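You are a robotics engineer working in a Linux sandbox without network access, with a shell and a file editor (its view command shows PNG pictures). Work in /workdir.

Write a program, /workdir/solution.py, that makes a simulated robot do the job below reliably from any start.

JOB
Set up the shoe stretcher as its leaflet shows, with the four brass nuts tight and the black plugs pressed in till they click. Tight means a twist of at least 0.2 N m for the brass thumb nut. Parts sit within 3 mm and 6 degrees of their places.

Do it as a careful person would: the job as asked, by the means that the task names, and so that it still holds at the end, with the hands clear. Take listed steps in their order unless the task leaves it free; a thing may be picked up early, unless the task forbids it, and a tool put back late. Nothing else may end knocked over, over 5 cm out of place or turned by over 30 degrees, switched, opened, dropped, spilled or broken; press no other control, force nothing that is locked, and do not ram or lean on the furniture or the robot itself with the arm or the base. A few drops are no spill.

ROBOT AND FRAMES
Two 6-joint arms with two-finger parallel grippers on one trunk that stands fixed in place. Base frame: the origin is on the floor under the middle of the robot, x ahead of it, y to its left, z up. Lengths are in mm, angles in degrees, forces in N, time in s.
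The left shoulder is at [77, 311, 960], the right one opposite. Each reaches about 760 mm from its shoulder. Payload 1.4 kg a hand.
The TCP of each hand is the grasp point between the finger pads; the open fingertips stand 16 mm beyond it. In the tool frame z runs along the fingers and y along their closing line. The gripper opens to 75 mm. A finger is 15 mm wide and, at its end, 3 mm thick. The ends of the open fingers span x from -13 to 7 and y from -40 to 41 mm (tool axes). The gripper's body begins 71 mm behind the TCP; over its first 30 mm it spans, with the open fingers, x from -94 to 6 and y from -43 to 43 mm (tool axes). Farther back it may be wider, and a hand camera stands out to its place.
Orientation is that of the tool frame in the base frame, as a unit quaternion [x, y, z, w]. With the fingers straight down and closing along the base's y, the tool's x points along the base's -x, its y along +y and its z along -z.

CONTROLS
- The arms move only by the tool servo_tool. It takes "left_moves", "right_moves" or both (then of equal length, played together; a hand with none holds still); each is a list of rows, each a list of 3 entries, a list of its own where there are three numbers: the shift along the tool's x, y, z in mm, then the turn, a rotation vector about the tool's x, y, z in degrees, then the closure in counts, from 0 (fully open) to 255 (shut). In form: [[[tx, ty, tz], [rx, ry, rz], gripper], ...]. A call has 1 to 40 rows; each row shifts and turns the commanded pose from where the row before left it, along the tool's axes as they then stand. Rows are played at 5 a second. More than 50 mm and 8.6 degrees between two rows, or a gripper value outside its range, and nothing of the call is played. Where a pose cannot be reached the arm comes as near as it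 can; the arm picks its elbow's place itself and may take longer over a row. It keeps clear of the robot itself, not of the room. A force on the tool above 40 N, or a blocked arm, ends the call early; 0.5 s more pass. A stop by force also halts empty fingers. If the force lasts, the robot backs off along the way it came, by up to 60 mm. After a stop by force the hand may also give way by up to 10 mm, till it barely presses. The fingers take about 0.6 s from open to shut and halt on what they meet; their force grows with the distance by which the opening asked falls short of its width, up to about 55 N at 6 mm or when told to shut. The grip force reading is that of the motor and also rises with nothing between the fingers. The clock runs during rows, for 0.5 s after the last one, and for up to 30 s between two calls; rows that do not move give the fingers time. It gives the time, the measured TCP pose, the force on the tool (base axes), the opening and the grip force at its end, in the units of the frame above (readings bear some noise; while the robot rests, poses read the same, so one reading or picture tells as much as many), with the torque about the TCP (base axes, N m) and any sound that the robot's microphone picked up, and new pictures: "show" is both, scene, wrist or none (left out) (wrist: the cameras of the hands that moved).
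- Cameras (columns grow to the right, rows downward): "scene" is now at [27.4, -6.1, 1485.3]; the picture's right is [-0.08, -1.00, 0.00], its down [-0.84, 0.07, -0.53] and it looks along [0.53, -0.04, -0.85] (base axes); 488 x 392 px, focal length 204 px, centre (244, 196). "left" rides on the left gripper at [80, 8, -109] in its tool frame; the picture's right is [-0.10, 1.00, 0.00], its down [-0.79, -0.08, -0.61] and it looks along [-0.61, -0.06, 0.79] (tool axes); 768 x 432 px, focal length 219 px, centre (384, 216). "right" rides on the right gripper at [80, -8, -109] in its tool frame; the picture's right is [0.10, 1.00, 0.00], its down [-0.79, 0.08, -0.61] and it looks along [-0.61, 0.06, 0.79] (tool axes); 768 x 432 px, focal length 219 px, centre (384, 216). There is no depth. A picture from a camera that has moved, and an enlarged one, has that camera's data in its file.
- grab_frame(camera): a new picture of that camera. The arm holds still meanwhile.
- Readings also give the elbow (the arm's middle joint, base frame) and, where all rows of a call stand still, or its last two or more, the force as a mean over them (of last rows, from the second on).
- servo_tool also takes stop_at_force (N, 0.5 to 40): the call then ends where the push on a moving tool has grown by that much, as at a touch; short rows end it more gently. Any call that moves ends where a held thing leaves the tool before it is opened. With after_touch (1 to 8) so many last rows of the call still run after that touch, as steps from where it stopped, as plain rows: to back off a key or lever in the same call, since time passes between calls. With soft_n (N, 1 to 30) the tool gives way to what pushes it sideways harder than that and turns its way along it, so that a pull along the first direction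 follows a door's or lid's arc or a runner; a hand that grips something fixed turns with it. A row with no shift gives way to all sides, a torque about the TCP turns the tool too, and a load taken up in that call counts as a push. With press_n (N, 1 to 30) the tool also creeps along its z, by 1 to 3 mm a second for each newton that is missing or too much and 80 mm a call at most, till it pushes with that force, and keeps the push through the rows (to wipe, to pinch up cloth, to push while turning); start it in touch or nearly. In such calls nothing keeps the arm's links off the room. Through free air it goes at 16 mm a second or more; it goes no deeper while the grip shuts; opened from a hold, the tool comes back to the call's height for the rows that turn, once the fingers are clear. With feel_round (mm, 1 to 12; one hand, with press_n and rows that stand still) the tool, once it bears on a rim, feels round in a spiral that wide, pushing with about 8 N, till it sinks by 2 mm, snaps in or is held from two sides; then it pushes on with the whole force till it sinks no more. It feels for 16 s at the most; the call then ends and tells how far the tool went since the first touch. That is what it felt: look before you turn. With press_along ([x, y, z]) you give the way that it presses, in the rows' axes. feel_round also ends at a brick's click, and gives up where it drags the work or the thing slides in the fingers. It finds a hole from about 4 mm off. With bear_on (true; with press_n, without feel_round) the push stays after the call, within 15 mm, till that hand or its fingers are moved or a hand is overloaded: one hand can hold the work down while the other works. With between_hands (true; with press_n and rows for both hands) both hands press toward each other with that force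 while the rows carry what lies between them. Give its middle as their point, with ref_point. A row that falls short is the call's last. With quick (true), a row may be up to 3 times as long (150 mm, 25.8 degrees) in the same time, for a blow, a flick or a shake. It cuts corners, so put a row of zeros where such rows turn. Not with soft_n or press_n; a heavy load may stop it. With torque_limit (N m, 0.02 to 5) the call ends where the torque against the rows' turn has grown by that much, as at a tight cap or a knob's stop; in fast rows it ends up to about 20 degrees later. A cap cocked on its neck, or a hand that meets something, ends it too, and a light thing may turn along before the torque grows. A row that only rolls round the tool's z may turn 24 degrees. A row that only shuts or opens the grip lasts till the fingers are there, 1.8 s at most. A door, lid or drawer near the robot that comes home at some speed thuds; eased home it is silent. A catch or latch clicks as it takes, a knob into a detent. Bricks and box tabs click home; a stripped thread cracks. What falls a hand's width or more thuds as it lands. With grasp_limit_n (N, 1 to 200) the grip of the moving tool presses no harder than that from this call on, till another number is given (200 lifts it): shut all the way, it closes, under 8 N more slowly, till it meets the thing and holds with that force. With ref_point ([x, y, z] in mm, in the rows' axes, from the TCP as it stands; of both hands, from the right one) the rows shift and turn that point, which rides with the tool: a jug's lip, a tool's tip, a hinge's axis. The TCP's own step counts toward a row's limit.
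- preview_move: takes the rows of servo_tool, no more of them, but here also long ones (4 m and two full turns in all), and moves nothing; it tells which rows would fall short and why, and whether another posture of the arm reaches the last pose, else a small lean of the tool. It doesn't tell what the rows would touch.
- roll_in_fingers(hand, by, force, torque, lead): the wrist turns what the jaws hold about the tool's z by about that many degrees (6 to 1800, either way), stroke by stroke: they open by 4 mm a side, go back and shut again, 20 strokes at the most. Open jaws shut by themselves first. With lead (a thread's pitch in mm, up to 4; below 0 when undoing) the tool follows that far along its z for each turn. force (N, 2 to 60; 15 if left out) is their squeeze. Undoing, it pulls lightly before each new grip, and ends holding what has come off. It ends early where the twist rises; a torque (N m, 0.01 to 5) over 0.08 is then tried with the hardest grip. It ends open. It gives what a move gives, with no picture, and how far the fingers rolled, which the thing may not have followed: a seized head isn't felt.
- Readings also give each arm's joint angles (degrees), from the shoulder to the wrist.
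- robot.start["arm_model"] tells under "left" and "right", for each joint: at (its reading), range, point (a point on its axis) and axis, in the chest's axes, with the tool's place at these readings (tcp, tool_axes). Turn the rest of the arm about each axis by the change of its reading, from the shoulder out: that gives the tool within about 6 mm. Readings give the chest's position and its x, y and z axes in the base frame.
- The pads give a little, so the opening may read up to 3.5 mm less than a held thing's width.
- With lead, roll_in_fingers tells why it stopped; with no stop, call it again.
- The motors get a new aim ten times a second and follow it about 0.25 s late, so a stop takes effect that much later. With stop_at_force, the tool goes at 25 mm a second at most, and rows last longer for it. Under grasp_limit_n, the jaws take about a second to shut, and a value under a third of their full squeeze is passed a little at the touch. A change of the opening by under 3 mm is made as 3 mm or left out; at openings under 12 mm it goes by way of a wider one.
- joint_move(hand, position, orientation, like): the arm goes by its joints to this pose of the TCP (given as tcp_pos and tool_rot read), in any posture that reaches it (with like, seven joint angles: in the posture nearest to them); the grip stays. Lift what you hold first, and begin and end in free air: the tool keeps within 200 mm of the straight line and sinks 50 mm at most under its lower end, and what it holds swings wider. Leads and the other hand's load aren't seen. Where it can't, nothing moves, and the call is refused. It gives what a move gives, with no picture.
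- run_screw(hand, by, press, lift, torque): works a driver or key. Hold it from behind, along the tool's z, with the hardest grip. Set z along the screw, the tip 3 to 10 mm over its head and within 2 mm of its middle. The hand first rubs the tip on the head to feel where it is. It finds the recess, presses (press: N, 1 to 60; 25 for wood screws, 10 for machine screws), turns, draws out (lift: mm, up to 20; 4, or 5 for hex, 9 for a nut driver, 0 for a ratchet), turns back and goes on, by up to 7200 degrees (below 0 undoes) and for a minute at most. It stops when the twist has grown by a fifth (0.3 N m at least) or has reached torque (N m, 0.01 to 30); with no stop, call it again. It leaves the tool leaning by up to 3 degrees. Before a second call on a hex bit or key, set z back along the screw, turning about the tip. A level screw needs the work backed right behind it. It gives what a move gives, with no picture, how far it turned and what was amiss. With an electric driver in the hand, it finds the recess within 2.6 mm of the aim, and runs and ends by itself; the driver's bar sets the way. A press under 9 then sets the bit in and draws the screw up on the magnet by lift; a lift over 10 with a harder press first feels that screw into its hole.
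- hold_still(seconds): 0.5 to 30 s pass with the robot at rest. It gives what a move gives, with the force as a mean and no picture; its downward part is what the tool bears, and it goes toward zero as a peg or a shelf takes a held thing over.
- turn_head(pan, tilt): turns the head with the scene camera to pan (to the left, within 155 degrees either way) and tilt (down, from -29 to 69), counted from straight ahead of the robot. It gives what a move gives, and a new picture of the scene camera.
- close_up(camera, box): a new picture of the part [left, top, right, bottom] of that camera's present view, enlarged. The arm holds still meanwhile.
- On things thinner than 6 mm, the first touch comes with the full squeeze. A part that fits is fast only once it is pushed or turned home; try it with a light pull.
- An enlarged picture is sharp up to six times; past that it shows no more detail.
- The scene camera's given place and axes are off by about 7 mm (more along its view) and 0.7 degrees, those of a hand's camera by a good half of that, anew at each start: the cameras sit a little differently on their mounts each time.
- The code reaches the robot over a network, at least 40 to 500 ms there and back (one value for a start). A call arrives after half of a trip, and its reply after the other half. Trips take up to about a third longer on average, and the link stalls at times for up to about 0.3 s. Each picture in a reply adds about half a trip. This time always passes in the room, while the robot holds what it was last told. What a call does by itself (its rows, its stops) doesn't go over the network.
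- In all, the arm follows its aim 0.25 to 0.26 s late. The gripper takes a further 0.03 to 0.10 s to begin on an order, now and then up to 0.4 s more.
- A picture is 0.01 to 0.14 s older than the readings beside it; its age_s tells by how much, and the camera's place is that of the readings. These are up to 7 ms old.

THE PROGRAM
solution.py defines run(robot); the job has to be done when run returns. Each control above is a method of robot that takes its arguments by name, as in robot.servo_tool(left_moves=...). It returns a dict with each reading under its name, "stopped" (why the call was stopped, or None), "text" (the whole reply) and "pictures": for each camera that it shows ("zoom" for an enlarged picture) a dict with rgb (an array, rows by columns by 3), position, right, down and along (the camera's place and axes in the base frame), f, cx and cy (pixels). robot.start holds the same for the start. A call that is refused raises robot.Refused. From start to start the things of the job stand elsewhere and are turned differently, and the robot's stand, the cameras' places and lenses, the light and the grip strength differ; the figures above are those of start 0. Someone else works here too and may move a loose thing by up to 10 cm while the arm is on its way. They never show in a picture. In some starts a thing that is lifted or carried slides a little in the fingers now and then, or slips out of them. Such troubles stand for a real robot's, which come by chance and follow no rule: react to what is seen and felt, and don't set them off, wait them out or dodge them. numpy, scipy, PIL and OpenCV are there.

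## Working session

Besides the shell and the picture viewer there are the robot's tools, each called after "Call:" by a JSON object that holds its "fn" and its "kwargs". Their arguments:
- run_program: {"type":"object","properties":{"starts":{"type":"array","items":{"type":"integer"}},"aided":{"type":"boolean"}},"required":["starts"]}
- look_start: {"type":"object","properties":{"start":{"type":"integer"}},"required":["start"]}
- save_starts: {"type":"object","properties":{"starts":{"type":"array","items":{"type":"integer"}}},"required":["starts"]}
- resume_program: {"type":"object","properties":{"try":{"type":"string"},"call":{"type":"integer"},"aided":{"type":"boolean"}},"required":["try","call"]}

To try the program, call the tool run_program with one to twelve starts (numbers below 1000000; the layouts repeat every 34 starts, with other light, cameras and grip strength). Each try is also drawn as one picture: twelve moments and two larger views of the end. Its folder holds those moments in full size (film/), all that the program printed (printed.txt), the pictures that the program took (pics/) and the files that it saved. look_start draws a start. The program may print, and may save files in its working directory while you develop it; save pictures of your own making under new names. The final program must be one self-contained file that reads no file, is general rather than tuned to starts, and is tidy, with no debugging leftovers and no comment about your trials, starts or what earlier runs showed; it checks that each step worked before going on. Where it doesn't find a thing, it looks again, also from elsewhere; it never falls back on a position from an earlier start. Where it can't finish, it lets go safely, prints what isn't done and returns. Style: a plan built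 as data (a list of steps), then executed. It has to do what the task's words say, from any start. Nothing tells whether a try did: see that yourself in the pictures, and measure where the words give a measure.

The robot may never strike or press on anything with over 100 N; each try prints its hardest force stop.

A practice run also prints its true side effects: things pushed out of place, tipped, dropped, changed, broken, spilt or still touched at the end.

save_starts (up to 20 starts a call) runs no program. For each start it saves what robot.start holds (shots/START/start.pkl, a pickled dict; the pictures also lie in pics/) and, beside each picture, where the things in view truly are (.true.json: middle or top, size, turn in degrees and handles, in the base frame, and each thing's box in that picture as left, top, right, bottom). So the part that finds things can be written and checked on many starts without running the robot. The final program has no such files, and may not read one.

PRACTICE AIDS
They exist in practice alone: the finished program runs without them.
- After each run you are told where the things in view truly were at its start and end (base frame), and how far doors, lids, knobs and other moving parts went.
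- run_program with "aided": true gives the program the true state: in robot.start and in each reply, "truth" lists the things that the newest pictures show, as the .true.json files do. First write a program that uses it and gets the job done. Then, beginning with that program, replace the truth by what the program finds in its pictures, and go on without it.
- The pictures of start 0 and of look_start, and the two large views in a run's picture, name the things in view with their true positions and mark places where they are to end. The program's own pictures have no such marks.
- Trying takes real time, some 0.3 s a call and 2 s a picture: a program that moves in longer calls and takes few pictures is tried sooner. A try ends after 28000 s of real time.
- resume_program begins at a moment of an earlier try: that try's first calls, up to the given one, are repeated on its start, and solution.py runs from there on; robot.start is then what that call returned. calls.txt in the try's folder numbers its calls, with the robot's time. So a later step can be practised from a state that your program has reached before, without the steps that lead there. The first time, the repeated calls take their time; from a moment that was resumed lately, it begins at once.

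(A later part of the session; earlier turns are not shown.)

```bash
cd /workdir; cat src/h_job.py src/z_plan.py
```

```text
# ---------------------------------------------------------------- looking

NOTHING = np.zeros((0, 3))
# Places of the hand over the plate (x, outward, z, inward heading, tilt) from which it is calibrated.
CALIBRATION_VIEWS = ((-120, 90, 170, 20, 15), (-40, 100, 130, 45, 25), (-60, 60, 130, 100, 15), (0, 160, 110, 80, 35),
                     (0, 90, 120, 0, 35), (-90, 40, 110, -40, 20), (-130, 70, 110, 0, -10), (-60, 120, 110, 0, 45))


def note(*words):
    pass


def widths_for(doubt):
    deviation = np.sqrt(doubt[:3, :3].trace() + 4 * doubt[3:, 3:].trace())
    return [width for width in (40, 28, 20, 14, 9, 6, 3) if width < 2.5 * deviation + 3] + [1.5, 1]


class Eyes:
    """Keeps the knowledge of the room and the arms' calibration up to date."""

    def __init__(self, robot):
        self.link = Link(robot)
        self.arms = list(self.link.arms.values())
        for arm in self.arms:
            arm.white = white_of(robot.start["pictures"][arm.name]["rgb"])
        self.room = self.head = None

    def travel(self, arm, q, held=NOTHING, without=None, rest=2):
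        """Takes the arm to joint angles q round everything known, with the other arm out of the way."""
        for other in self.arms:
            if other is not arm:
                self.park(other)
        if not within(q, 0):
            raise Trouble("the place is out of reach")
        if np.abs(q - arm.q).max() > 25:
            arm.bias, arm.misses = np.zeros(3), 0
        for _ in range(3):
            stopped = arm.send(arm.lead(plan_way(arm, self.room.relief(without), q, max(arm.gap, 1.), held)), rest=rest)
            if stopped:
                raise Trouble(stopped)
            miss = untwist(inv(links(arm.sign, q)[6]) @ arm.measured)
            if np.linalg.norm(miss[:3]) < 12 and np.linalg.norm(miss[3:]) < 2.5:
                return
            note("travel missed", miss)
            arm.relax()
        raise Trouble("the arm did not get to its place")

    def park(self, arm):
        if np.abs(arm.q - PARKED).max() > 6:
            way = plan_way(arm, self.room.relief(), PARKED, max(arm.gap, 1.), NOTHING) if self.room else arm.swing_path(arm.q, PARKED)
            arm.send(arm.lead(way))

    def overview(self):
        for arm in self.arms:
            self.park(arm)
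        self.link.call("turn_head", pan=2, tilt=60)
        return View(self.link.overview(box((175, 830), (-520, 580), (740,))))

    def survey(self):
        view = self.overview()
        plate = find_plate(view)
        if plate is None:
            raise Trouble("the base plate was not found")
        self.head, plate = inv(plate), view.given @ plate
        robot = inv(shift(*plate[:2, 3], 757) @ turn("z", heading(plate)))
        for arm in self.arms:
            arm.calibration.base = robot
        self.room = Room(find_slab(view, self.head, robot), self.arms, table_plan(view, self.head))
        self.take_in(find_parts(view, self.head, SHAPES, *SEARCHED))
        self.room.survey()

    def missing(self):
        return [kind for kind in SHAPES if sum(part.kind == kind for part in self.room.parts) < STOCK[kind]]

    def take_in(self, found, least=SURE, most=99):
        """Adds newly found parts as far as the kit has them, doubting places where a part was looked for in vain."""
        def merit(part):
            return part.merit - .55 * sum(np.linalg.norm((place - part.middle())[:2]) < 12 for place in self.room.denied)

        possible, count = self.room.possible(), len(self.room.parts)
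        for part in sorted(found, key=merit, reverse=True):
            if merit(part) > least and part.kind in self.missing() and possible(part) and len(self.room.parts) < count + most:
                self.room.parts.append(part)

    def cover(self, arm, without=None):
        """What may stand in the way of the hand camera's view."""
        world = inv(arm.camera())
        return [(hand_shape(arm.gap + 1), inv(arm.calibration.camera())), (SLAB, world @ self.room.robot @ shift(3)),
                *((part.shape, world @ part.pose) for part in self.room.parts if part is not without)]

    def see_plate(self, arm, view):
        calibration, guess = arm.calibration, inv(arm.camera())
        doubt = carried(calibration.camera_doubt(arm.q, arm.play), guess)
        fit = track(view, PLATE, guess, doubt, self.cover(arm), widths_for(doubt))
        note("plate", fit.share, fit.holes, fit.length, untwist(inv(arm.tool()) @ inv(calibration.camera() @ fit.pose)))
        if fit.share > .5 and fit.length > 150:
            calibration.learn(arm.q, arm.play, fit)
            return True
        return False

    def calibrate(self, side):
        arm = self.link.arms[side]
        calibration, good = arm.calibration, 0
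        arm.set_grip(75)
        for x, y, z, yaw, tilt in CALIBRATION_VIEWS:
            poses = shift(x - np.arange(0, 200, 20.), -arm.sign * y, z) @ hand_pose(arm.sign * yaw, tilt)
            q = calibration.joints(poses)
            q = q[within(q, 8)]
            q = q[hand_room(arm, self.room.relief(), q, 75., NOTHING) == len(Relief.MARGINS)]
            if len(q):
                self.travel(arm, q[0], rest=4)
                view = arm.look()
                good += self.see_plate(arm, view)
                tool = inv(calibration.camera())
                doubt = carried(calibration.doubt[18:24, 18:24], tool) + spread(.3, .3, .3, .1, .1, .1)
                fit = track(view, fingers_shape(arm.gap), tool, doubt, [(Shape([Solid(PALM)]), tool)], (8, 5, 3, 1.5, 1))
                if fit.share > .5:
                    calibration.learn_fingers(fit)
        if good < 4:
            raise Trouble(f"the {arm.name} hand's camera could not be calibrated")

    def close_look(self, arm, part, margin):
        return arm.look(at(part.pose, part.shape.centre) + box((-1, 1), (-1, 1), (-.6, .6)) * (.75 * part.shape.radius + margin))

    def see_loose(self, arm, part):
        """Refines a loose part's pose; tells whether the part is there."""
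        view, camera, cover = self.close_look(arm, part, 16), arm.camera(), self.cover(arm, part)
        flat, fit = settle(view, camera, part.kind, part.pose @ inv(part.tip), cover, (12, 8, 5, 3, 1.5, 1, 1), part.tip)
        choices = [(fit.share + .15 * (fit.holes > .8), flat, part.tip, fit.length)]
        if part.kind == "plug" and fit.share > .1 and (fit.share < .9 or part.ambiguous):
            place, level = spot("plug", flat)[:2], shift(z=rise("plug", flat))
            for tip, yaw in product(map(tipped, (0, 30, 68, 90)), range(0, 360, 30)):
                flat, fit = settle(view, camera, "plug", level @ resting("plug", *place, yaw), cover, (7, 4, 2.5, 1.5, 1), tip)
                choices.append((fit.share - lean(tip) / 2000, flat, tip, fit.length))
        share, flat, tip, length = max(choices, key=lambda choice: choice[0])
        if len(choices) > 1:
            rival = max(other for other, a, b, _ in choices if (a @ b)[:3, 2] @ (flat @ tip)[:3, 2] < .5)
            note("rival", rival)
            part.ambiguous = rival > share - .08
        note("loose", part.kind, share, length / part.shape.radius, float(lean(tip)), np.subtract(spot(part.kind, flat), spot(part.kind, part.pose @ inv(part.tip))))
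        seen = share > .6 and length > 2 * part.shape.radius
        if seen:
            part.pose, part.tip = flat @ tip, tip
        return seen

    def see_held(self, arm, part, grasp):
        """The tool's pose in the frame of the part that it holds, or None."""
        part.pose = arm.tool() @ inv(grasp)
        view, mount = self.close_look(arm, part, 10), arm.calibration.camera()
        for deviations in ((1.5, .7, 1.5, 1.5, 2.5, 2), (6, 1, 6, 3, 12, 6)):
            doubt = carried(spread(*deviations), inv(grasp))
            fit = track(view, part.shape, inv(grasp @ mount), doubt, self.cover(arm, part)[:1], widths_for(doubt / 9))
            note("held", part.kind, fit.share, fit.holes, untwist(inv(grasp) @ inv(mount @ fit.pose)))
            if fit.share > .65:
                return inv(mount @ fit.pose)
        return None

    def see_fitted(self, arm, part):
        """How far a part sits above where it was put; looks from elsewhere before it gives the part up."""
        doubt = spread(.5, .5, 3, 1, 1, .01) if part.kind in ("plug", "nut") else spread(1.2, 1.2, 3, 2, 2, 2)
        for again in (False, True):
            arm = again and self.look_over(part.middle()) or arm
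            view = self.close_look(arm, part, 16)
            for height in (1.5, 9, 17, 27, 35, 47):
                fit = track(view, part.shape, inv(arm.camera()) @ shift(z=height) @ part.pose, doubt, self.cover(arm, part),
                            (6, 4, 2.5, 1.5, 1))
                off = untwist(inv(part.pose) @ arm.camera() @ fit.pose)
                note("fitted", part.kind, fit.share, fit.holes, fit.length, off)
                if fit.share > (.45 if height < 2 else .65) and np.linalg.norm(off[:2]) < 5:
                    return off[2] - 1.5
        self.room.lose(part)
        raise Trouble(f"the {part.kind} is not on its seat")

    def look_over(self, point):
        """Brings a hand's camera high over a point; gives the arm, or None if none gets there."""
        hands = hand_pose(np.arange(0, 360, 30.)[:, None], np.arange(-25, 36, 10.)).reshape(-1, 4, 4)
        relief, choices = self.room.relief(), []
        for arm in self.arms:
            tools = shift(*(point - at(hands @ arm.calibration.mount, [(0, -90, 220)])[:, 0]).T) @ hands
            eyes = (tools @ arm.calibration.mount)[:, :3, 3]
            robot = inv(self.room.robot)
            hidden = [SLAB.solids[0].hides(eye, at(robot, [point]), 20.)[0] for eye in at(robot, eyes)]
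            cost = assess(arm, relief, tools, 58., 0)[0] + 8 * (1 - unit(eyes - point)[:, 2]) + 5. * np.array(hidden)
            choices.append((cost.min() + (np.abs(arm.q - PARKED).max() < 6) / 2, arm, tools[cost.argmin()]))
        cost, arm, tool = min(choices, key=lambda choice: choice[0])
        if not np.isfinite(cost):
            return None
        self.travel(arm, arm.calibration.joints(tool), rest=3)
        return arm

    def find_round(self, arm, point, kinds, *without):
        """The parts that a hand's camera finds round a point, on the table or on other things."""
        view = arm.look(point + box((-140, 140), (-140, 140), (0,)))
        return find_parts(view, arm.camera(), kinds, point[:2] - 125, point[:2] + 125, self.cover(arm)[:2],
                          (0, 9, 17, 29, 43), self.room.possible(*without))

    def find_again(self, part):
        """Looks for a part from high over the place where it was; tells whether it has moved."""
        place = part.middle()
        arm = self.look_over(place)
        if not (arm and self.see_loose(arm, part)):
            found = self.find_round(arm, place, [part.kind], part) if arm else []
            note("round", [(round(x.merit, 2), x.middle() - place) for x in found[:3]])
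            if found:
                part.pose, part.tip, part.ambiguous = found[0].pose, found[0].tip, found[0].ambiguous
            if not found or not self.see_loose(arm, part):
                self.room.lose(part)
                raise Trouble(f"the {part.kind} is not where it was")
        return np.linalg.norm(part.middle() - place) > 10

    def scan(self, places):
        """Looks for missing parts round these places with the hands' cameras."""
        found = []
        for x, y in places:
            point, kinds = np.array([x, y, TABLE]), [kind for kind in self.missing() if kind in NEEDED]
            arm = kinds and self.look_over(point)
            if arm:
                found += self.find_round(arm, point, kinds)
                self.take_in(found)
        self.room.survey()
        return found

    def scan_front(self):
        """Scans along the robot's front, where the head's camera does not see."""
        return self.scan(at(self.room.robot, box((200,), (0, -190, 190, -380, 380), (0,)))[:, :2])

    def search(self, kind):
        """Looks everywhere for missing parts; doubtful finds of this kind count only when there is no other."""
        view = self.overview()
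        found = find_parts(view, self.head, self.missing(), *SEARCHED)
        self.take_in(found)
        places = [place[:2] for place in self.room.lost]
        self.room.plan, self.room.lost = table_plan(view, self.head), []
        self.room.survey()
        found += self.scan(places) + self.scan_front() + self.scan(box((-80, 70), (-70, 70), (0,))[:, :2])
        self.take_in([part for part in found if part.kind == kind], SURE if self.room.loose(kind) else .85, 1)
        self.room.survey()
        if not self.room.loose(kind):
            self.room.denied = []
            raise Trouble(f"no {kind} was found")


# ---------------------------------------------------------------- the job

Step = namedtuple("Step", "title action arguments")
BOTH = (("left", 1), ("right", -1))


def both(action, kind, x, y, z, title):
    """The same step for the left and the right stretcher."""
    return [Step(f"{title} ({side} stretcher)", action, (kind.format(side), shift(x, sign * y, z))) for side, sign in BOTH]


def in_turn(*lists):
    return [step for steps in zip(*lists) for step in steps]


BLOCKS = [*both("slide_on", "instep block", INSTEP_POST, STRETCHER, 26, "fit the instep block"),
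          *both("slide_on", "heel block", HEEL_POST, STRETCHER, 12, "fit the heel block")]
PLAN = [
    Step("find the plate and the parts", "survey", ()),
    *(Step(f"calibrate the {side} hand", "calibrate", (side,)) for side, _ in BOTH),
    Step("look for hidden parts", "scan_front", ()),
    *both("slide_on", "heel riser", HEEL_POST, STRETCHER, 0, "fit the heel riser"),
    *both("slide_on", "wedge", INSTEP_POST, STRETCHER, 0, "fit the spreader wedge"),
    *both("slide_on", "{} inner toe", *INNER_PIN, 0, "fit the inner toe half"),
    *both("slide_on", "{} outer toe", *OUTER_PIN, 0, "fit the outer toe half"),
    *(step for half, x, y in (("inner", 64.2, 39.7), ("outer", 56.3, 95)) for step in in_turn(
        both("plug_in", "plug", x, y, 26, f"stand a plug in the {half} toe half"),
        both("press_home", "plug", x, y, 26, f"press the {half} plug till it clicks"))),
    Step("move the nuts that the blocks would shut in", "make_room", ("nut", [step.arguments for step in BLOCKS])),
    *BLOCKS,
    *(step for post, x in (("instep", INSTEP_POST), ("heel", HEEL_POST)) for step in in_turn(
        both("slide_on", "nut", x, STRETCHER, 53.5, f"slip a nut over the {post} post"),
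        both("tighten", "nut", x, STRETCHER, 46, f"tighten the {post} nut"))),
]


class Job(Hands):
    """Carries out steps, and gets the hands free again when one goes wrong."""

    ATTEMPTS = 12

    def do(self, step):
        for _ in range(self.ATTEMPTS):
            try:
                self.aim = None
                getattr(self, step.action)(*step.arguments)
                return True
            except (Trouble, self.link.robot.Refused) as trouble:
                print(f"{step.title}: {trouble}")
                note("TROUBLE", step.title, trouble)
                self.recover()
        return False

    def recover(self):
        """Notes the pose that has failed, lays down what is held and opens the fingers."""
        for _ in range(3):
            hold = self.hold
            if hold and hold.arm.gap < .5 * hold.width:
                hold.part.pose, self.hold, self.aim = hold.pose(), None, None
                self.room.lose(hold.part)
            if self.aim:
                (arm, tool), self.aim = self.aim, None
                arm.shunned.append(tool)
            if self.hold:
                try:
                    self.set_down()
                    self.aim = None
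                except (Trouble, self.link.robot.Refused) as trouble:
                    print(f"laying down the {hold.part.kind}: {trouble}")
        for arm in self.arms:
            if arm.grip == 255 and not self.hold:
                arm.set_grip(arm.gap + 12)

    def withdraw(self):
        for arm in self.arms:
            try:
                self.park(arm)
            except (Trouble, self.link.robot.Refused) as trouble:
                print(f"parking the {arm.name} arm: {trouble}")


def run(robot):
    job, steps = Job(robot), list(PLAN)
    while steps and job.do(steps[0]):
        steps.pop(0)
    job.withdraw()
    print("Not done: " + "; ".join(step.title for step in steps) if steps else "The shoe stretcher is set up.")
```

```bash
cd /workdir; cat src/i_hands.py
```

```text
# ---------------------------------------------------------------- handling

DOWN = np.array([0, 0, -1.])
# Readings of the twist on a nut (N m), which include up to 0.2 of the joints' friction: the aim, and the least.
FIRM, TIGHT = .58, .46
# The cost of a grasp above which it pays to move other parts out of its way.
AWKWARD = 19.


class Hold:
    """A part in a hand; grasp is the tool's pose in the part's frame."""

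    def __init__(self, arm, part, grasp):
        self.arm, self.part, self.grasp, self.width = arm, part, grasp, arm.gap + 1
        self.taken = resting(part.kind, 0, 0, 0) @ grasp

    def pose(self):
        return self.arm.tool() @ inv(self.grasp)

    def laying_grasp(self):
        """The grasp to lay the part down with: the hand leans as when it took it, if the part will then settle flat."""
        pose = self.taken @ inv(self.grasp)
        if lean(pose @ inv(RESTING[self.part.kind])) > (10 if self.part.kind == "plug" else 25):
            return self.grasp
        sunk = max(TABLE - at(pose, self.part.shape.points)[:, 2].min(), 0)
        return inv(resting(self.part.kind, *spot(self.part.kind, pose))) @ shift(z=sunk) @ self.taken


class Hands(Eyes):
    """Picks parts up, sets them down and fits them; aim is the arm and tool pose being worked toward."""

    hold = aim = None

    def move(self, arm, tool, step=8., rest=2):
        stopped = arm.line(shift(*-arm.bias) @ tool, step, rest=rest)
        if stopped:
            raise Trouble(stopped)

    def sink(self, arm, tool, height, tolerance):
        """Comes straight down to a pose from this height, again until the miss (along, across the fingers, up) is small."""
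        across = turn("z", heading(tool @ turn("z", 90)) - 90)[:3, :3]
        for tries in range(8):
            if tries or arm.tool()[2, 3] < tool[2, 3] + height - 6:
                self.move(arm, shift(z=height) @ tool, 12, 1)
            self.move(arm, tool, 6, 3)
            miss = arm.tool()[:3, 3] - tool[:3, 3]
            note("sink", miss @ across, arm.bias)
            if 0 < miss[2] < 3.5 and arm.force[2] > 10:
                miss[2] = 0
            arm.correct(miss)
            if (np.abs(miss @ across) < np.multiply(tolerance, 1 + tries / 10)).all():
                return
        raise Trouble("the hand did not get to its place")

    def best_tool(self, arm, part, pose, grasp, width, seated=False):
        return [x[0, 0] for x in best_spin(arm, self.room.relief(part), part.kind, pose[None], grasp[None], width, seated)]

    def choose(self, kind, seat):
        """The loose part of this kind that is easiest to bring to the seat."""
        if self.room.lost or not self.room.loose(kind):
            self.search(kind)
        parts = self.room.loose(kind)
        if len(parts) == 1:
            return parts[0]
        return min(parts, key=lambda part: Route(self.room, self.room.relief(part), part, seat).cost
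                   + np.linalg.norm(part.middle() - seat[:3, 3]) / 200)

    def approach(self, part, goal):
        """Brings a hand over the part and looks at it there; gives the route that it is to take, or a drag."""
        looked = None
        for looks in range(9):
            reluctance = [0 if looked in (None, arm) else 2.5 * looks for arm in self.arms]
            move = best_move(self.room, self.room.relief(part), part, goal, reluctance)
            note("route", part.kind, move.arm.name, move.cost, getattr(move, "way", None), getattr(move, "firm", None))
            if move.cost > AWKWARD and goal.ndim == 2 and looks < 5 and self.clear_round(part, goal, move.cost):
                looked = None
            elif not np.isfinite(move.cost):
                if not self.find_again(part) and looks:
                    raise Trouble(f"no way to grip the {part.kind} was found")
            elif looked is move.arm:
                self.aim = move.arm, move.tool
                return move
            else:
                looked = move.arm if self.inspect(part, move) else None
        raise Trouble(f"no hand settled on the {part.kind}")

    def inspect(self, part, move):
        """Looks at a part with the hand that is to take it; tells whether that has settled where it lies."""
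        arm, tool = self.aim = move.arm, move.tool
        arm.set_grip(max(move.gap, 25))
        heights = np.arange(HOVER + 90 * ramp(-tool[2, 0], .3, .82), 19, -10)
        back = unit((arm.shoulder() - part.middle()) * (1, 1, 0)) * 30 * ramp(arm.calibration.joints(tool)[2], 65, 35)
        q = arm.calibration.joints(shift(*back[:2], heights) @ tool)
        self.travel(arm, q[(hand_room(arm, self.room.relief(), q, arm.gap, NOTHING) > 0).argmax()], rest=3)
        if not self.see_loose(arm, part):
            return not self.find_again(part)
        if part.ambiguous:
            self.find_again(part)
            part.ambiguous = False
            return False
        return True

    def clear_round(self, part, seat, cost):
        """Moves one of the loose parts that keep the hands from a part; tells whether there was one."""
        others = in_the_way(self.room, part, seat, cost)
        note("in the way", [other.kind for other in others])
        if others:
            other = min(others, key=lambda other: grip_costs(self.room, self.room.relief(other), other).min())
            self.move_aside(other, [zone(part.middle(), 190)])
        return bool(others)

    def move_aside(self, part, more):
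        """Lays a loose part in a place that leaves room for these things (shape, pose)."""
        stops = self.room.stops(self.room.relief(part, more=more), part.kind)
        for _ in range(6 if len(stops) else 0):
            move = self.approach(part, stops)
            if isinstance(move, Route):
                self.pick(part, move)
                return self.set_down(move.stops, move.rest)
            self.drag(part, move)
        raise Trouble(f"the {part.kind} could not be moved aside")

    def drag(self, part, drag):
        arm, tool = drag.arm, drag.tool
        arm.set_grip(0, rest=5)
        self.travel(arm, arm.calibration.joints(shift(z=25) @ tool), rest=1)
        self.sink(arm, shift(z=7) @ tool, 18, (1.6, 1.6, 2.5))
        self.move(arm, shift(z=-2) @ tool, 4)
        start = arm.tool()
        note("drag from", start[:3, 3] - tool[:3, 3], arm.force)
        steps = np.linspace(0, 1, int(np.linalg.norm(drag.way) / 4))[:, None]
        path = arm.calibration.joints(shift(*(steps * drag.way).T) @ start)
        points = at(start, (0, 0, 16)) + steps * drag.way
        stopped = arm.send(arm.lead(path) + [arm.yielding(q, point, 3.5 * DOWN + 1.5 * unit(drag.way)) for q, point in zip(path, points)])
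        note("dragged", stopped, arm.tool()[:3, 3] - start[:3, 3], arm.force)
        part.pose, part.ambiguous = shift(*(arm.tool() - start)[:2, 3]) @ part.pose, part.kind == "plug"
        self.move(arm, shift(z=30) @ arm.tool(), 6)

    def pick(self, part, route):
        arm, tool, gap, small = route.arm, route.tool, route.gap, part.kind in ("plug", "nut")
        depth = at(part.pose, part.shape.points)[:, 2].max() - at(tool, (0, 0, 16))[2] + 9
        if abs(arm.gap - gap) > 1.5:
            arm.set_grip(gap)
        self.travel(arm, arm.calibration.joints(shift(z=max(HOVER, depth + 15)) @ tool), rest=1)
        self.sink(arm, shift(z=depth) @ tool, 18, (3, (gap - route.width) / 4, 3))
        self.sink(arm, tool, depth, (1.8, 1.3, 1.5) if small else (4, 3, 2))
        grasp = route.grasp @ twist(untwist(inv(tool) @ arm.tool()) * (1, 0, 1, 0, 1, 0))
        if small:
            arm.set_grip(0, rest=10, grasp_limit_n=6)
            note("touched", arm.gap)
        arm.set_grip(0, rest=6, grasp_limit_n=200)
        note("gripped", arm.gap, route.width)
        if arm.gap < route.width * .6 - 2:
            self.let_go(arm, gap)
            raise Trouble(f"the {part.kind} was missed")
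        self.hold, part.tip = Hold(arm, part, grasp), np.eye(4)
        self.move(arm, shift(z=25) @ arm.tool(), rest=3)

    def fetch(self, part, seat):
        """Gets a part into a hand so that it can be fitted; gives the seat as turned for that hand, and the opening there."""
        for _ in range(8):
            route = self.approach(part, seat)
            if isinstance(route, Drag):
                self.drag(part, route)
                continue
            self.pick(part, route)
            hold = self.hold
            seen = self.see_held(hold.arm, part, hold.grasp)
            if seen is not None:
                hold.grasp = seen
                cost, tool, gap = self.best_tool(hold.arm, part, seat, seen, hold.width, True)
                note("fit cost", cost)
                if route.firm and cost < route.rest.min(initial=np.inf) + 3:
                    return shift(*seat[:3, 3]) @ turn("z", heading(tool @ inv(seen))), gap
            self.set_down(route.stops, route.rest)
        raise Trouble(f"the {part.kind} could not be held the right way")

    def make_room(self, kind, coming):
        """Moves the loose parts of a kind that the coming ones (kind, seat) would shut in."""
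        if self.room.lost:
            self.search(kind)
        more = [(SHAPES[other], seat) for other, seat in coming]
        for part in self.room.loose(kind):
            now, later = (grip_costs(self.room, self.room.relief(part, more=things), part).min() for things in ((), more))
            if later > now + 3:
                self.move_aside(part, more)

    def carry(self, pose):
        hold = self.hold
        q = hold.arm.calibration.joints(pose @ hold.grasp)
        self.travel(hold.arm, q, at(inv(hold.grasp), SURFACES[hold.part.kind]), hold.part, rest=3)

    def let_go(self, arm, gap):
        arm.set_grip(gap)
        self.hold = None
        self.move(arm, shift(z=HOVER) @ arm.tool(), 6)

    def set_down(self, stops=(), rest=0.):
        """Lays the held part on the table, at the stop from which the rest of its way is cheapest."""
        arm, part, relief = self.hold.arm, self.hold.part, self.room.relief(self.hold.part)
        if not len(stops):
            stops, rest = self.room.stops(relief, part.kind), 0.
        grasp = self.hold.laying_grasp()
        cost, tools, gaps = (x[:, 0] for x in best_spin(arm, relief, part.kind, shift(z=3) @ stops, grasp[None], self.hold.width))
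        k = (cost + rest + np.linalg.norm(tools[:, :2, 3] - arm.tool()[:2, 3], axis=1) / 1000).argmin()
        note("set down", cost[k], (cost + rest)[k], np.array(spot(part.kind, stops[k])))
        if not np.isfinite(cost[k]):
            raise Trouble(f"there is no place to lay the {part.kind}")
        self.aim = arm, tools[k]
        self.carry(shift(z=HOVER) @ tools[k] @ inv(self.hold.grasp))
        self.move(arm, shift(z=-5) @ tools[k], 5)
        note("laid", untwist(inv(tools[k]) @ arm.tool()), arm.force)
        part.pose = resting(part.kind, *spot(part.kind, arm.tool() @ inv(grasp)))
        self.let_go(arm, gaps[k])

    def push(self, arm, point, forces, rest=3):
        """Exerts these forces in turn at a point of the hand, from where it stands."""
        stopped = arm.send([arm.q + arm.yielding(arm.q, point, force) for force in forces], rest=rest)
        if stopped and "blocked" not in stopped:
            raise Trouble(stopped)

    def shake(self, pose, strength):
        """Bears down on the held part while rocking it sideways and about its upright axis."""
        arm, place = self.hold.arm, self.hold.pose()[:3, 3]
        phase = np.linspace(0, 4 * np.pi, 33)[1:]
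        sideways = (3.5 + strength) * np.sin(phase)[:, None] * np.where(phase[:, None] <= 2 * np.pi, (1, 0, 0), (0, 1, 0))
        poses = shift(*place) @ turn("z", (1 + .8 * strength) * np.sin(1.5 * phase)) @ frame(pose[:3, :3], (0, 0, 0))
        path = arm.calibration.joints(poses @ self.hold.grasp)
        leads = [arm.yielding(q, place, force + (3 + strength) * DOWN) for q, force in zip(path, sideways)]
        stopped = arm.send(arm.lead(path) + leads, rest=1)
        if stopped:
            raise Trouble(stopped)

    def look_again(self):
        """Measures anew where the hand is and how the part lies in it."""
        hold = self.hold
        self.see_plate(hold.arm, hold.arm.look())
        seen = self.see_held(hold.arm, hold.part, hold.grasp)
        if seen is None:
            raise Trouble(f"the {hold.part.kind} is not seen in the hand")
        hold.grasp = seen

    def thread_on(self, seat):
        """Lowers the held part until it has caught its first pin or hole."""
        hold, arm, top, hunt = self.hold, self.hold.arm, catches(self.hold.part.kind, seat)[0], Hunt()
        self.aim = arm, seat @ hold.grasp
        self.carry(shift(z=top + 20) @ seat)
        for tries in range(30):
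            aim = shift(*hunt.aim()) @ seat
            if tries % 5 == 0:
                self.look_again()
                if not np.isfinite(assess(arm, self.room.relief(hold.part), (shift(z=8) @ seat @ hold.grasp)[None], hold.width - 4, top + 8)[0][0]):
                    raise Trouble(f"the {hold.part.kind} has turned in the fingers")
                self.move(arm, shift(z=top + 16) @ aim @ hold.grasp, 12, 1)
            self.move(arm, shift(z=top - 5.5) @ aim @ hold.grasp, 5)
            miss = hold.pose()[:3, 3] - aim[:3, 3]
            note("peck", miss - (0, 0, top), hunt.aim(), arm.bias, untwist(inv(aim) @ hold.pose())[3:], arm.force)
            if miss[2] < top - 2.6 - ramp(np.linalg.norm(miss[:2]), 1.5, 3.5):
                return
            hunt.missed(miss[:2] + hunt.aim())
            arm.correct(miss * (1, 1, 0))
            self.move(arm, shift(*hunt.aim(), top + 16) @ seat @ hold.grasp, 12, 3 if tries % 5 == 4 else 1)
        raise Trouble(f"the {hold.part.kind} did not catch")

    def work_down(self, seat, pitched):
        """Slides a part that has caught down its pins, shaking it where it sticks; gives the height left, if it is on them."""
        def height():
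            return hold.pose()[2, 3] - seat[2, 3]

        hold, stuck = self.hold, 0
        while height() > 2.6 and stuck < 4:
            before = height()
            level = max([level for level in catches(hold.part.kind, seat) if level < before + 2.2] + [3])
            pose = pitched if level > 3 else seat
            if stuck:
                self.shake(pose, stuck)
            else:
                self.move(hold.arm, shift(z=level - 5.5) @ pose @ hold.grasp, 5)
            note("down", stuck, level, untwist(inv(seat) @ hold.pose()), hold.arm.force)
            if np.linalg.norm((hold.pose() - seat)[:2, 3]) > 5.5:
                return np.inf
            stuck = 0 if height() < level - 2.2 or height() < before - 2.5 and stuck else stuck + 1
        return height()

    def slide_on(self, kind, seat):
        """Fits a part over its pins."""
        part = self.choose(kind, seat)
        seat, gap = self.fetch(part, seat)
        arm, pitched = self.hold.arm, seat @ turn("y", -3.5 * ("toe" in kind))
        for _ in range(4):
            self.thread_on(pitched)
            if self.work_down(seat, pitched) < 4:
                part.pose, part.fitted, grasp = seat, True, self.hold.grasp
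                self.let_go(arm, gap)
                height = self.see_fitted(arm, part)
                if height < 4:
                    return
                part.pose, part.fitted = shift(z=height) @ seat, False
                self.travel(arm, arm.calibration.joints(shift(z=HOVER) @ part.pose @ grasp))
                self.sink(arm, part.pose @ grasp, HOVER, (3, 2, 2))
                arm.set_grip(0, rest=6)
                self.hold = Hold(arm, part, grasp)
            self.move(arm, shift(z=catches(kind, seat)[0] + 20 + (seat - self.hold.pose())[2, 3]) @ arm.tool())
        raise Trouble(f"the {kind} sticks on its pins")

    def touch_pose(self, point, without=None):
        """The arm and the tool's pose that best set the shut fingertips on a point."""
        tools, relief, choices = tips_on(point, range(-15, 50, 5)), self.room.relief(without), []
        for arm in self.arms:
            for cost, tool, q in zip(assess(arm, relief, tools, 0.)[0], tools, arm.calibration.joints(tools)):
                if np.isfinite(cost):
                    choices.append((cost + 3 * np.linalg.norm(arm.yielding(q, point, DOWN)[3:]), arm, tool))
        if not choices:
            raise Trouble("no hand can get there")
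        return min(choices, key=lambda choice: choice[0])[1:]

    def plug_in(self, kind, seat):
        """Stands a plug in its hole."""
        part = self.choose(kind, seat)
        seat, gap = self.fetch(part, seat)
        arm = self.hold.arm
        self.link.heard.clear()
        self.thread_on(seat)
        self.move(arm, shift(z=-1) @ seat @ self.hold.grasp, 5)
        note("in", untwist(inv(seat) @ self.hold.pose()), arm.force)
        part.pose, part.fitted = shift(z=2) @ seat, True
        self.let_go(arm, gap)
        self.see_fitted(arm, part)

    def clicked(self):
        return any("snap" in sound or "click" in sound for sound in self.link.heard)

    def press_home(self, kind, seat):
        """Presses a plug that stands in its hole until it clicks."""
        part = self.room.fitted(kind, seat)
        if self.clicked():
            return
        arm, tool = self.aim = self.touch_pose(at(part.pose, (0, 0, 13)), part)
        self.travel(arm, arm.calibration.joints(shift(z=30) @ tool), rest=3)
        self.see_plate(arm, arm.look())
        fit = track(self.close_look(arm, part, 10), part.shape, inv(arm.camera()) @ part.pose, spread(1.5, 1.5, .7, 1, 1, .01),
                    self.cover(arm, part)[:1], (4, 2.5, 1.5, 1))
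        off = (arm.camera() @ fit.pose)[:3, 3] - part.pose[:3, 3]
        note("standing", fit.share, off)
        tool, top = shift(*off[:2]) @ tool, at(part.pose, (0, 0, 13))
        arm.set_grip(0, rest=5)
        self.sink(arm, shift(z=4) @ tool, 14, (1.8, 1.3, 2.5))
        self.move(arm, shift(z=-2) @ tool, 4)
        for force in (8, 13, 17, 20, 23, 26):
            self.push(arm, top, np.outer((force - 3, force), DOWN))
            note("push", force, arm.tool()[:3, 3] - tool[:3, 3], arm.force)
            if self.clicked():
                break
        self.push(arm, top, np.outer((.6, .3, 0), max(arm.force[2], 0) * DOWN), 0)
        self.move(arm, shift(z=30) @ tool)
        if not self.clicked():
            raise Trouble("the plug did not click")
        part.pose = shift(z=-2) @ part.pose

    def longest_stroke(self, part, seat):
        """The arm and the tool's poses for the longest clockwise turn of a nut."""
        relief, choices = self.room.relief(part), []
        for arm in self.arms:
            yaws = np.degrees(np.arctan2(*(seat[:3, 3] - arm.shoulder())[1::-1])) + np.arange(120, -121, -7.5)
            for tilt in (0, 8, 14, 20, 26, 32, 38):
                hand = hand_pose(0, tilt)
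                grasp = shift(-at(hand, BITE)[0], 0, 5.5 - at(hand, [(-5, 0, 16), (6.5, 0, 16)])[:, 2].min()) @ hand
                tools = seat @ turn("z", yaws) @ grasp
                cost = assess(arm, relief, tools, 27., 30)[0]
                for run, in ndimage.find_objects(ndimage.label(cost < 2)[0]):
                    choices.append((len(cost[run]) - tilt / 4 - cost[run].sum() / 2, arm, tools[run]))
        _, arm, tools = max(choices, key=lambda choice: choice[0], default=(0, None, ()))
        if len(tools) < 7:
            raise Trouble("no hand can turn the nut")
        return arm, tools

    def turn_along(self, arm, tools, press=0., **options):
        path = arm.calibration.joints(shift(*-arm.bias) @ tools)
        return arm.send(arm.lead(path) + arm.yielding(path, tools[0, :3, 3], press * DOWN), **options)

    def grip_nut(self, arm, force):
        arm.set_grip(0, rest=6, grasp_limit_n=force)
        if not 22 < arm.gap < 29:
            raise Trouble("the nut is not between the fingers")

    def run_down(self, arm, tools):
        """One stroke on a nut, and the way back; tells whether the nut has met resistance."""
        self.grip_nut(arm, 35)
        stopped = self.turn_along(arm, tools[1:], 2., torque_limit=.25)
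        resists = arm.torque[2] > .35 or bool(stopped)
        note("stroke", stopped, arm.torque[2], arm.gap)
        arm.set_grip(38, rest=3)
        reached = np.abs(wrap(heading(tools) - heading(arm.tool()))).argmin()
        stopped = self.turn_along(arm, tools[reached::-1])
        if stopped:
            raise Trouble(stopped)
        note("back", arm.tool()[:3, 3] - tools[0, :3, 3], arm.bias)
        arm.correct(arm.tool()[:3, 3] - tools[0, :3, 3])
        return resists

    def wind_up(self, arm, tools):
        """Turns a nut on in small steps with the hardest grip; gives the highest twist that the motors read."""
        self.grip_nut(arm, 200)
        most = 0
        for tool in [tool @ twist(untwist(inv(tool) @ following) * part)
                     for tool, following in zip(tools[:6], tools[1:]) for part in (.5, 1)]:
            if self.turn_along(arm, tool[None]):
                raise Trouble("the arm stopped while tightening")
            most = max(most, arm.torque[2])
            note("wind", arm.torque[2])
            if most > FIRM:
                break
        arm.set_grip(38, rest=3)
        return most

    def tighten(self, kind, seat):
        """Screws a nut down its post until it is tight."""
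        part = self.room.fitted(kind, seat)
        arm, tools = self.longest_stroke(part, seat)
        self.aim = arm, tools[0]
        note("strokes", arm.name, len(tools), lean(tools[0]))
        arm.set_grip(40)
        self.travel(arm, arm.calibration.joints(shift(z=30) @ tools[0]), rest=3)
        self.see_plate(arm, arm.look())
        self.sink(arm, tools[0], 30, (2.5, 2.5, 2))
        for _ in range(int(4000 / (7.5 * len(tools))) + 2):
            if self.run_down(arm, tools):
                most = self.wind_up(arm, tools)
                if most > TIGHT:
                    break
                self.turn_along(arm, tools[6::-1])
        else:
            raise Trouble("the nut does not get tight")
        self.let_go(arm, 40)
        part.pose = seat
        if self.see_fitted(arm, part) > 4:
            raise Trouble("the nut is tight but not down")


class Hunt:
    """Where a pin or hole may be, given the places where a part has missed it."""

    PLACES = np.stack(np.meshgrid(*[np.arange(-5, 5.1, .5)] * 2, indexing="ij"), -1)

    def __init__(self):
        self.chance = (1 + (self.PLACES ** 2).sum(-1) / 3) ** -2.5

    def missed(self, place):
        self.chance *= 1 - .8 * ramp(np.linalg.norm(self.PLACES - place, axis=-1), 1.8, .6)

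    def aim(self):
        return self.PLACES.reshape(-1, 2)[ndimage.gaussian_filter(self.chance, 2).argmax()]
```

```bash
cd /workdir; cat dev/lab.py build.py dev/sm.py dev/ck.py dev/ed.py dev/t7.py dev/t13.py 2>/dev/null; ls . dev runs | head -150
```

```text
"""dev harness: overlays, logs, checkpoints"""
import os
os.environ.setdefault("OMP_NUM_THREADS","1"); os.environ.setdefault("OPENBLAS_NUM_THREADS","1")
import core as K, numpy as np, cv2, pickle, copy, time, traceback
from core import *
np.set_printoptions(precision=1,suppress=True,linewidth=220)
N=[0]; LOG=[]; OV={"on":True}
def note(*w): print(N[0],*[("%.2f"%x if isinstance(x,float) else x) for x in w],file=open("notes.txt","a"))
K.note=note
_call=K.Link.call
KNOWN=("left_","right_","chest","head","right joints","left joints","text","stopped","pictures","clock","stops so far")
def call(s,control,**kw):
    r=_call(s,control,**kw); N[0]+=1
    LOG.append({k:v for k,v in r.items() if k!="pictures"}|dict(n=N[0],call=control,kw=kw,cmd={h:a.command.copy() for h,a in s.arms.items()},q={h:a.q for h,a in s.arms.items()}))
    if r.get("stopped"): note("   !",control,r["stopped"])
    x={k:v for k,v in r.items() if not k.startswith(KNOWN) and not(isinstance(v,str) and v=="" and (k=="taken" or "f, cx" in k))}
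    if x: note("   +",x)
    return r
K.Link.call=call
_track=K.track
def track(view,shape,guess,doubt,cover=(),*a,**k):
    f=_track(view,shape,guess,doubt,cover,*a,**k)
    kind=[k_ for k_,v in SHAPES.items() if v is shape]
    if kind and kind[0] in OV.get("dump",()) and view.size[0]<1000:
        os.makedirs("views",exist_ok=True); v=copy.copy(view); v.rgb=v.rgb.astype(np.float16); pickle.dump((kind[0],v,f.pose,cover[:1],f.share),open(f"views/{N[0]:04d}.pkl","wb"))
    if not OV["on"] or view.size[0]>1000: return f
    if OV.get("view") is not view: OV.update(view=view,im=np.uint8(np.clip(view.rgb[...,::-1]/255,0,1)**.7*255).copy(),n=N[0])
    im=OV["im"]
    for pose,col in ((guess,(0,0,255)),(f.pose,(0,255,0))):
        for u in view.pixels(at(pose,visible_edges(view,shape,pose,cover)[1])).round().astype(int): im[u[1]:u[1]+(2 if col[1] else 1),u[0]:u[0]+(2 if col[1] else 1)]=col
    os.makedirs("ov",exist_ok=True); cv2.putText(im,str(OV["n"]),(3,16),0,.6,(255,0,255),2); cv2.imwrite(f"ov/{OV['n']:04d}.jpg",im,[1,88]); return f
K.track=track
def save(): pickle.dump(LOG,open("log.pkl","wb"))
def keep(name,job,extra=None):
    for l in job.link.lenses.values(): l.rgb=None
    r=job.link.robot; job.link.robot=None; os.makedirs("ck",exist_ok=True); pickle.dump((job,extra,N[0]),open(f"ck/{name}.pkl","wb")); job.link.robot=r; note("CHECKPOINT",name)
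def back(path,robot):
    job,extra,N[0]=pickle.load(open("/workdir/runs/"+path+".pkl","rb")); job.link.robot=robot; return job,extra
def upgrade(J):
    """bring an older checkpoint up to date"""
    for a in J.arms:
        if not hasattr(a,"shunned"): a.shunned=[]
        c=a.calibration
        if not hasattr(c,"tie"):
            k=Calibration(c.sign,c.base); k.views,k.finger_views=c.views,c.finger_views; [k.solve() for _ in range(4)]; a.calibration=k
    for p in J.room.parts:
        p.kind=p.kind.replace("spare bar","plug stand")
        if not hasattr(p,"ambiguous"): p.ambiguous=p.kind=="plug"
    return J
def txt():
    r=LOG[-1]; note("     TEXT",[l for l in r["text"].split("\n") if l.split(":")[0] not in r])
def go(robot,ck=None,first=0,last=99):
    """run the plan from a checkpoint, keeping one after every step"""
    try:
        if ck:
            J,i=back(ck,robot); J.__class__=Job; upgrade(J); first=first or i+1
        else: J=Job(robot)
        for i,step in list(enumerate(PLAN))[first:last+1]:
            t=time.process_time(); ok=J.do(step); note("STEP",i,step.title,ok,"clock %.0f cpu %.0f"%(max([l.get("clock",0) for l in LOG[-9:]]+[0]),time.process_time()-t))
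            if not ok: print("FAILED",i,step.title); break
            keep(f"s{i}",J,i)
        else: print("DONE")
        J.withdraw()
    except Exception: traceback.print_exc(file=__import__("sys").stdout)
    save()
import glob,sys
src="".join(open(f).read() for f in sorted(glob.glob("/workdir/src/[a-z]_*.py")))
open(sys.argv[1] if len(sys.argv)>1 else "/workdir/dev/core.py","w").write(src)
"""summary of runs: python3 sm.py 051"""
import glob,sys,re
for d in sorted(glob.glob(f"/workdir/runs/{sys.argv[1]}_start*"),key=lambda d:int(d.split("start")[1])):
    try: L=open(d+"/notes.txt").read().split("\n")
    except Exception: print(d,"no notes"); continue
    steps=[l for l in L if " STEP " in l]; print("==",d.split("/")[-1],steps[-1][:110] if steps else "")
    last=None;n=0
    for l in L:
        if "TROUBLE" in l or "   ! " in l and "twist" not in l and "torque" not in l:
            k=l.split(" ",1)[1]
            if k==last: n+=1; continue
            if n: print("      x",n); n=0
            last=k; print("   ",l[:170].replace("TROUBLE ",""))
    if n: print("      x",n)
from lab import *
import lab,sys
K.note=print
def load(p):
    J,i,n=pickle.load(open("/workdir/runs/"+p+".pkl","rb"))
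    for q in J.room.parts: q.kind=q.kind.replace("spare bar","plug stand")
    return upgrade(J)
def near(J,x,y): return min(J.room.parts,key=lambda p:np.linalg.norm(at(inv(J.room.robot),p.middle())[:2]-(x,y)))
def relmap(J,p,f="/workdir/v/m.png",r=220):
    room=J.room; rel=room.relief()
    H=np.clip((rel.heights/10+17)*4,0,255).astype(np.uint8); im=cv2.applyColorMap(H,cv2.COLORMAP_TURBO)
    T=cv2.resize(np.uint8(room.table),None,fx=2,fy=2,interpolation=0); im[(T==0)&(H==0)]=128
    c=(p.middle()[:2]-AREA[0]).astype(int); im=cv2.copyMakeBorder(im,r,r,r,r,0)[c[0]:c[0]+2*r,c[1]:c[1]+2*r].copy(); cv2.circle(im,(r,r),30,(255,255,255))
    return im[::-1,::-1]
def sub(f,*pairs):
    s=open('/workdir/src/'+f).read()
    for a,b in zip(pairs[::2],pairs[1::2]):
        assert s.count(a)==1,(f,a,s.count(a))
        s=s.replace(a,b)
    open('/workdir/src/'+f,'w').write(s)
from t6 import *
class A:
    def __init__(s,n,B): s.name=n; s.sign=SIDES[n]; s.calibration=Calibration(s.sign,B); s.q=PARKED; s.shunned=[]
    shoulder=Arm.shoulder
def room_of(st):
    PL,cam,ps=pickle.load(open("/workdir/dev/layouts.pkl","rb"))[st]
    try: table,H=pickle.load(open(f"/tmp/room{st}.pkl","rb"))
    except Exception:
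        table,H=survey_table(table_plan(remosaic(st),cam),[(PLATE,np.eye(4)),(FITTINGS,np.eye(4))]+[(SHAPES[k],p) for k,p in ps]); pickle.dump((table,H),open(f"/tmp/room{st}.pkl","wb"))
    R=Room(inv(PL),[A(n,inv(PL)) for n in SIDES],None); R.table,R.clutter,R.parts=table,H,[Part(k,p) for k,p in ps]
    return R,PL
if __name__=="__main__":
  for st in map(int,sys.argv[1:]):
    room,PL=room_of(st); t=time.time(); out=[]
    PL2=[s.arguments for s in PLAN if s.action in ("slide_on","plug_in")]
    for i,(kind,S) in enumerate(PL2):
        ps=sorted([p for p in room.parts if p.kind==kind and not p.fitted],key=lambda p:p.pose[1,3]); ys=sorted(s[1,3] for k,s in PL2[i:] if k==kind)
        if kind=="instep block" and S[1,3]>0:
            for n in room.loose("nut"):
                a=grip_costs(room,room.relief(n),n).min(); b=grip_costs(room,room.relief(n,more=[(SHAPES[k],q) for k,q in [s.arguments for s in BLOCKS]]),n).min()
                if b>a+3: out.append("<nut %.0f->%.0f>"%(a,b)); n.pose=room.stops(room.relief(n),"nut")[0]
        if not ps: continue
        p=ps[min(ys.index(S[1,3]),len(ps)-1)]; r=Route(room,room.relief(p),p,S)
        x,y,yaw=spot(kind,p.pose); b=at(PL,(x,y,0))
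        if r.cost>11: out.append("%s:%.0f@%d,%d,%d"%("".join(w[0] for w in kind.split()[-2:]),r.cost,*b[:2],yaw))
        if r.cost>13+4*(kind=="plug"):
            d=Drag(room,room.relief(p),p); out.append("[drag %.0f"%d.cost)
            if np.isfinite(d.cost):
                p.pose=shift(*d.way)@p.pose; out.append("%s %s tilt %.0f q%s then %.0f]"%(d.arm.name,d.way[:2].round(),180-lean(d.tool),d.arm.calibration.joints(d.tool).round(),Route(room,room.relief(p),p,S).cost))
        p.pose,p.fitted=S,True
    print(st,"%.0fs"%(time.time()-t),*out)
from t6 import *
O=pickle.load(open("/workdir/dev/layouts.pkl","rb"))
for st in map(int,sys.argv[1:]):
    PL,cam,ps=O[st]; v=remosaic(st); t=time.time()
    parts=find_parts(v,cam,["plug stand","wedge","plug"],*SEARCHED)
    print(st,"%.0fs"%(time.time()-t),*[(k,[(round(float(p.merit),2),*p.middle()[:2].round().astype(int).tolist()) for p in parts if p.kind==k][:STOCK[k]+2]) for k in ("plug stand","wedge","plug")],sep="\n   ")
    ps=[x for x in ps if x[0]!="plug stand"]+[(p.kind,p.pose) for p in parts if p.kind=="plug stand" and p.merit>SURE][:2]
    pickle.dump(ps,open(f"/tmp/ps{st}.pkl","wb"))
.:
build.py
dev
mont.py
pics
runs
shots
solution.py
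src
start0
v

dev:
__pycache__
cal_008_start3.pkl
cal_008_start7.pkl
calfit.py
calk_3_left.pkl
calk_3_right.pkl
calk_7_left.pkl
calk_7_right.pkl
ck
ck.py
core.py
crops.py
data.py
e1.py
e2.py
e3.py
e4.py
e5.py
e6.py
ed.py
handrect.py
hull.py
kin.py
lab.py
lagfit.py
layouts.pkl
lg.py
lq.py
ortho.py
pic.py
platefit.py
platev.pkl
plot.py
probe.py
reach.py
refit.py
shapefit.py
shapes.pkl
sm.py
stub.py
t1.py
t10.py
t11.py
t12.py
t13.py
t14.py
t15.py
t16.py
t17.py
t18.py
t19.py
t2.py
t3.py
t4.py
t5.py
t6.py
t7.py
t8.py
t9.py
truth.pkl
views_nut.pkl
views_plug.pkl
vis.py

runs:
002_start1
003_start0
004_start0
005_start0
006_start0
007_start0
008_start3
008_start7
009_start7
010_start7
011_start7
012_start7
013_start7
014_start7
015_start7
016_start7
017_start7
018_start7
019_start7
020_start7
021_start7
022_start7
023_start7
024_start7
025_start1
025_start9
026_start0
026_start10
026_start2
026_start3
026_start4
026_start5
026_start6
026_start7
026_start8
027_start11
027_start12
027_start13
027_start14
027_start15
027_start16
027_start17
027_start18
027_start19
028_start7
029_start7
030_start7
031_start16
032_start16
033_start16
034_start16
035_start16
036_start16
037_start16
038_start16
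039_start16
040_start16
041_start16
042_start16
043_start16
044_start16
045_start16
046_start16
047_start16
048_start16
049_start0
049_start10
049_start11
049_start2
049_start4
049_start5
```

```bash
cd /workdir; python3 - <<'E'
import glob,re,collections,numpy as np
D=collections.defaultdict(list);H=collections.defaultdict(list)
for f in glob.glob("runs/05[13]_start*/notes.txt"):
    for l in open(f):
        m=re.match(r"\d+ loose ([a-z ]+) ([\d.]+) ([\d.]+)",l)
        if m: D[m[1].replace("left ","").replace("right ","")].append(float(m[2]))
        m=re.match(r"\d+ held ([a-z ]+) ([\d.]+) ([\d.]+)",l)
        if m: H[m[1].replace("left ","").replace("right ","")].append(float(m[2]))
for T in (D,H):
  for k,v in T.items(): print(k,len(v),np.histogram(v,[0,.2,.3,.4,.5,.6,.7,.8,.9,1.0,2])[0])
  print()
E
grep -h " round " runs/05[13]_start*/notes.txt | cut -c1-220 | head -30; cat dev/t6.py
```

```text
heel riser 59 [ 2  0  0  0  0  0  0  0  8 49]
wedge 72 [10  2  0  1  0  0  1  5 16 37]
inner toe 89 [ 2  0  0  0  0  0  0  0  5 82]
outer toe 71 [ 0  6 11  7 12  3  2  0  0 30]
plug 159 [18  0  6  8  0  0  6  0 29 92]
instep block 34 [ 0  0  0  0  0  0  0  0  0 34]
heel block 74 [24  0  0  0  0  0  0  0  0 50]
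nut 86 [10  0  0  0  0  1  0  1  0 74]

heel riser 86 [ 0  0  0  0  0  0  1  2 43 40]
wedge 104 [ 0  4  4  0 11 11  8 10 41 15]
inner toe 67 [ 0  0  0  0  0  0  1  8 58  0]
outer toe 66 [ 1  0  0  0  4  1  0 12 43  5]
plug 165 [  0   2   0   2   1   1   0   0  25 134]
instep block 59 [ 0  0  0  1  1  7 10  8 27  5]
heel block 49 [ 0  0  0  0  0  0  1 12 23 13]
nut 85 [ 0  0  0  0  0  0  0  0 24 61]

366 round [(np.float64(1.2), array([-0.4, -3.8,  9.8]))]
409 round [(np.float64(1.25), array([-13.3,   3.9,  10.3]))]
452 round [(np.float64(1.2), array([-13.3,   4.7,   8.6]))]
495 round [(np.float64(1.28), array([-13.8,   4.2,  10.9]))]
538 round [(np.float64(1.19), array([-15.1,   4.1,   0. ]))]
581 round [(np.float64(1.29), array([-13.2,   5.7,   9.2]))]
624 round [(np.float64(1.2), array([-13.3,   4.7,   8.5]))]
658 round [(np.float64(1.13), array([ 1.1,  0.4, 11.1]))]
675 round [(np.float64(1.11), array([7.5, 1.1, 7.8]))]
718 round [(np.float64(0.86), array([ -0. , -80.4,   3.3])), (np.float64(0.73), array([17.3, -6. ,  1.5]))]
761 round [(np.float64(0.84), array([ -3.3, -74.7,  11.9])), (np.float64(0.71), array([ 4.7, -3.8,  5.6]))]
804 round [(np.float64(0.93), array([-11.1, -77.5,   1.4])), (np.float64(0.75), array([ 2.7, -3.7,  5.4]))]
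850 round [(np.float64(0.94), array([10.7,  0.8,  1.5])), (np.float64(0.9), array([ 14.8, -76.3,  10.2]))]
239 round [(np.float64(1.94), array([-69.9,  32.5,   0. ])), (np.float64(0.87), array([-17. , -59.2,  39.3]))]
809 round []
102 round [(np.float64(1.97), array([-1.7, 31. ,  0. ])), (np.float64(1.24), array([ 0.5, 29.3, 13.5]))]
132 round [(np.float64(1.79), array([-4.5, -4.6,  0. ])), (np.float64(0.67), array([-46.8, -63.3,   0. ]))]
367 round [(np.float64(1.64), array([ -0.8, -76. ,   0. ])), (np.float64(1.12), array([59.3, 77.1,  0. ])), (np.float64(0.92), array([ -78.9, -106.1,    0. ]))]
435 round [(np.float64(1.61), array([10.2, 73.2,  0. ])), (np.float64(1.0), array([-36.3, -81.3,   0. ]))]
515 round [(np.float64(1.77), array([-13.7, 108.4,   0. ])), (np.float64(1.36), array([ 3.3, -4.5, 33.7]))]
661 round [(np.float64(2.0), array([-56.5,   0.3,   0. ]))]
677 round [(np.float64(1.99), array([-53.9,   2.6,   0. ]))]
693 round [(np.float64(1.99), array([-47.4,  -0.7,   0. ]))]
710 round [(np.float64(1.95), array([-26.7,  -4.6,   0. ]))]
742 round [(np.float64(1.98), array([-83.9, -15.4,   0. ]))]
762 round [(np.float64(1.88), array([-64.4, -29.5,   0. ]))]
780 round [(np.float64(2.0), array([-55. ,  -0.4,   0. ]))]
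798 round [(np.float64(2.0), array([-55.1,  -1.5,   0. ]))]
816 round [(np.float64(2.0), array([-51.8,   8.8,   0. ]))]
856 round [(np.float64(2.0), array([-53.9,   9.9,   0. ]))]
from t3 import *
import json
def remosaic(st):
    d=glob.glob(f"/workdir/runs/02[567]_start{st}")[0]; w=pickle.load(open(d+"/survey.pkl","rb")); fs=sorted(glob.glob(d+"/pics/*zoom.png"))
    sc=[f for f in sorted(glob.glob(d+"/pics/*scene.png")) if f<fs[0]][-1]; J=json.load(open(sc[:-4]+".json")); full=cv2.imread(sc)[...,::-1]
    for f in fs:
        j=json.load(open(f[:-4]+".json")); im=np.ascontiguousarray(cv2.imread(f)[...,::-1]); z=j["f"]/J["f"]; k=w["f"]/j["f"]
        x,y=round(J["cx"]-j["cx"]/z),round(J["cy"]-j["cy"]/z); same=full[y:y+round(im.shape[0]/z),x:x+round(im.shape[1]/z)]
        move=[[k,0,w["cx"]-.5-k*(j["cx"]-.5)],[0,k,w["cy"]-.5-k*(j["cy"]-.5)]]
        cv2.warpAffine(cv2.convertScaleAbs(im,alpha=same.mean()/im.mean()),np.array(move),w["rgb"].shape[1::-1],w["rgb"],1,cv2.BORDER_TRANSPARENT)
    return View(w)
if __name__=="__main__":
    O=pickle.load(open("/workdir/dev/layouts.pkl","rb")); ims=[]
    for st in map(int,sys.argv[1:]):
        PL,cam,ps=O[st]; v=remosaic(st); table,H=survey_table(table_plan(v,cam),[(PLATE,np.eye(4)),(FITTINGS,np.eye(4))]+[(SHAPES[k],p) for k,p in ps])
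        im=np.uint8(np.clip(Plan(v,cam,*AREA,TABLE).rgb[...,::-1],0,255)).copy(); im[~table]//=2
        c=cv2.applyColorMap(np.uint8(np.clip((H-TABLE)*1.5,0,255)),cv2.COLORMAP_JET); im[H>TABLE]=(im[H>TABLE]*.4+.6*c[H>TABLE]); im=im[::-1,::-1].copy()[10:380]; cv2.putText(im,str(st),(3,20),0,.7,(255,0,255),2); ims.append(im)
    cv2.imwrite("/workdir/v/m.png",np.vstack([np.hstack(ims[i:i+3]) for i in range(0,len(ims),3)]))
```

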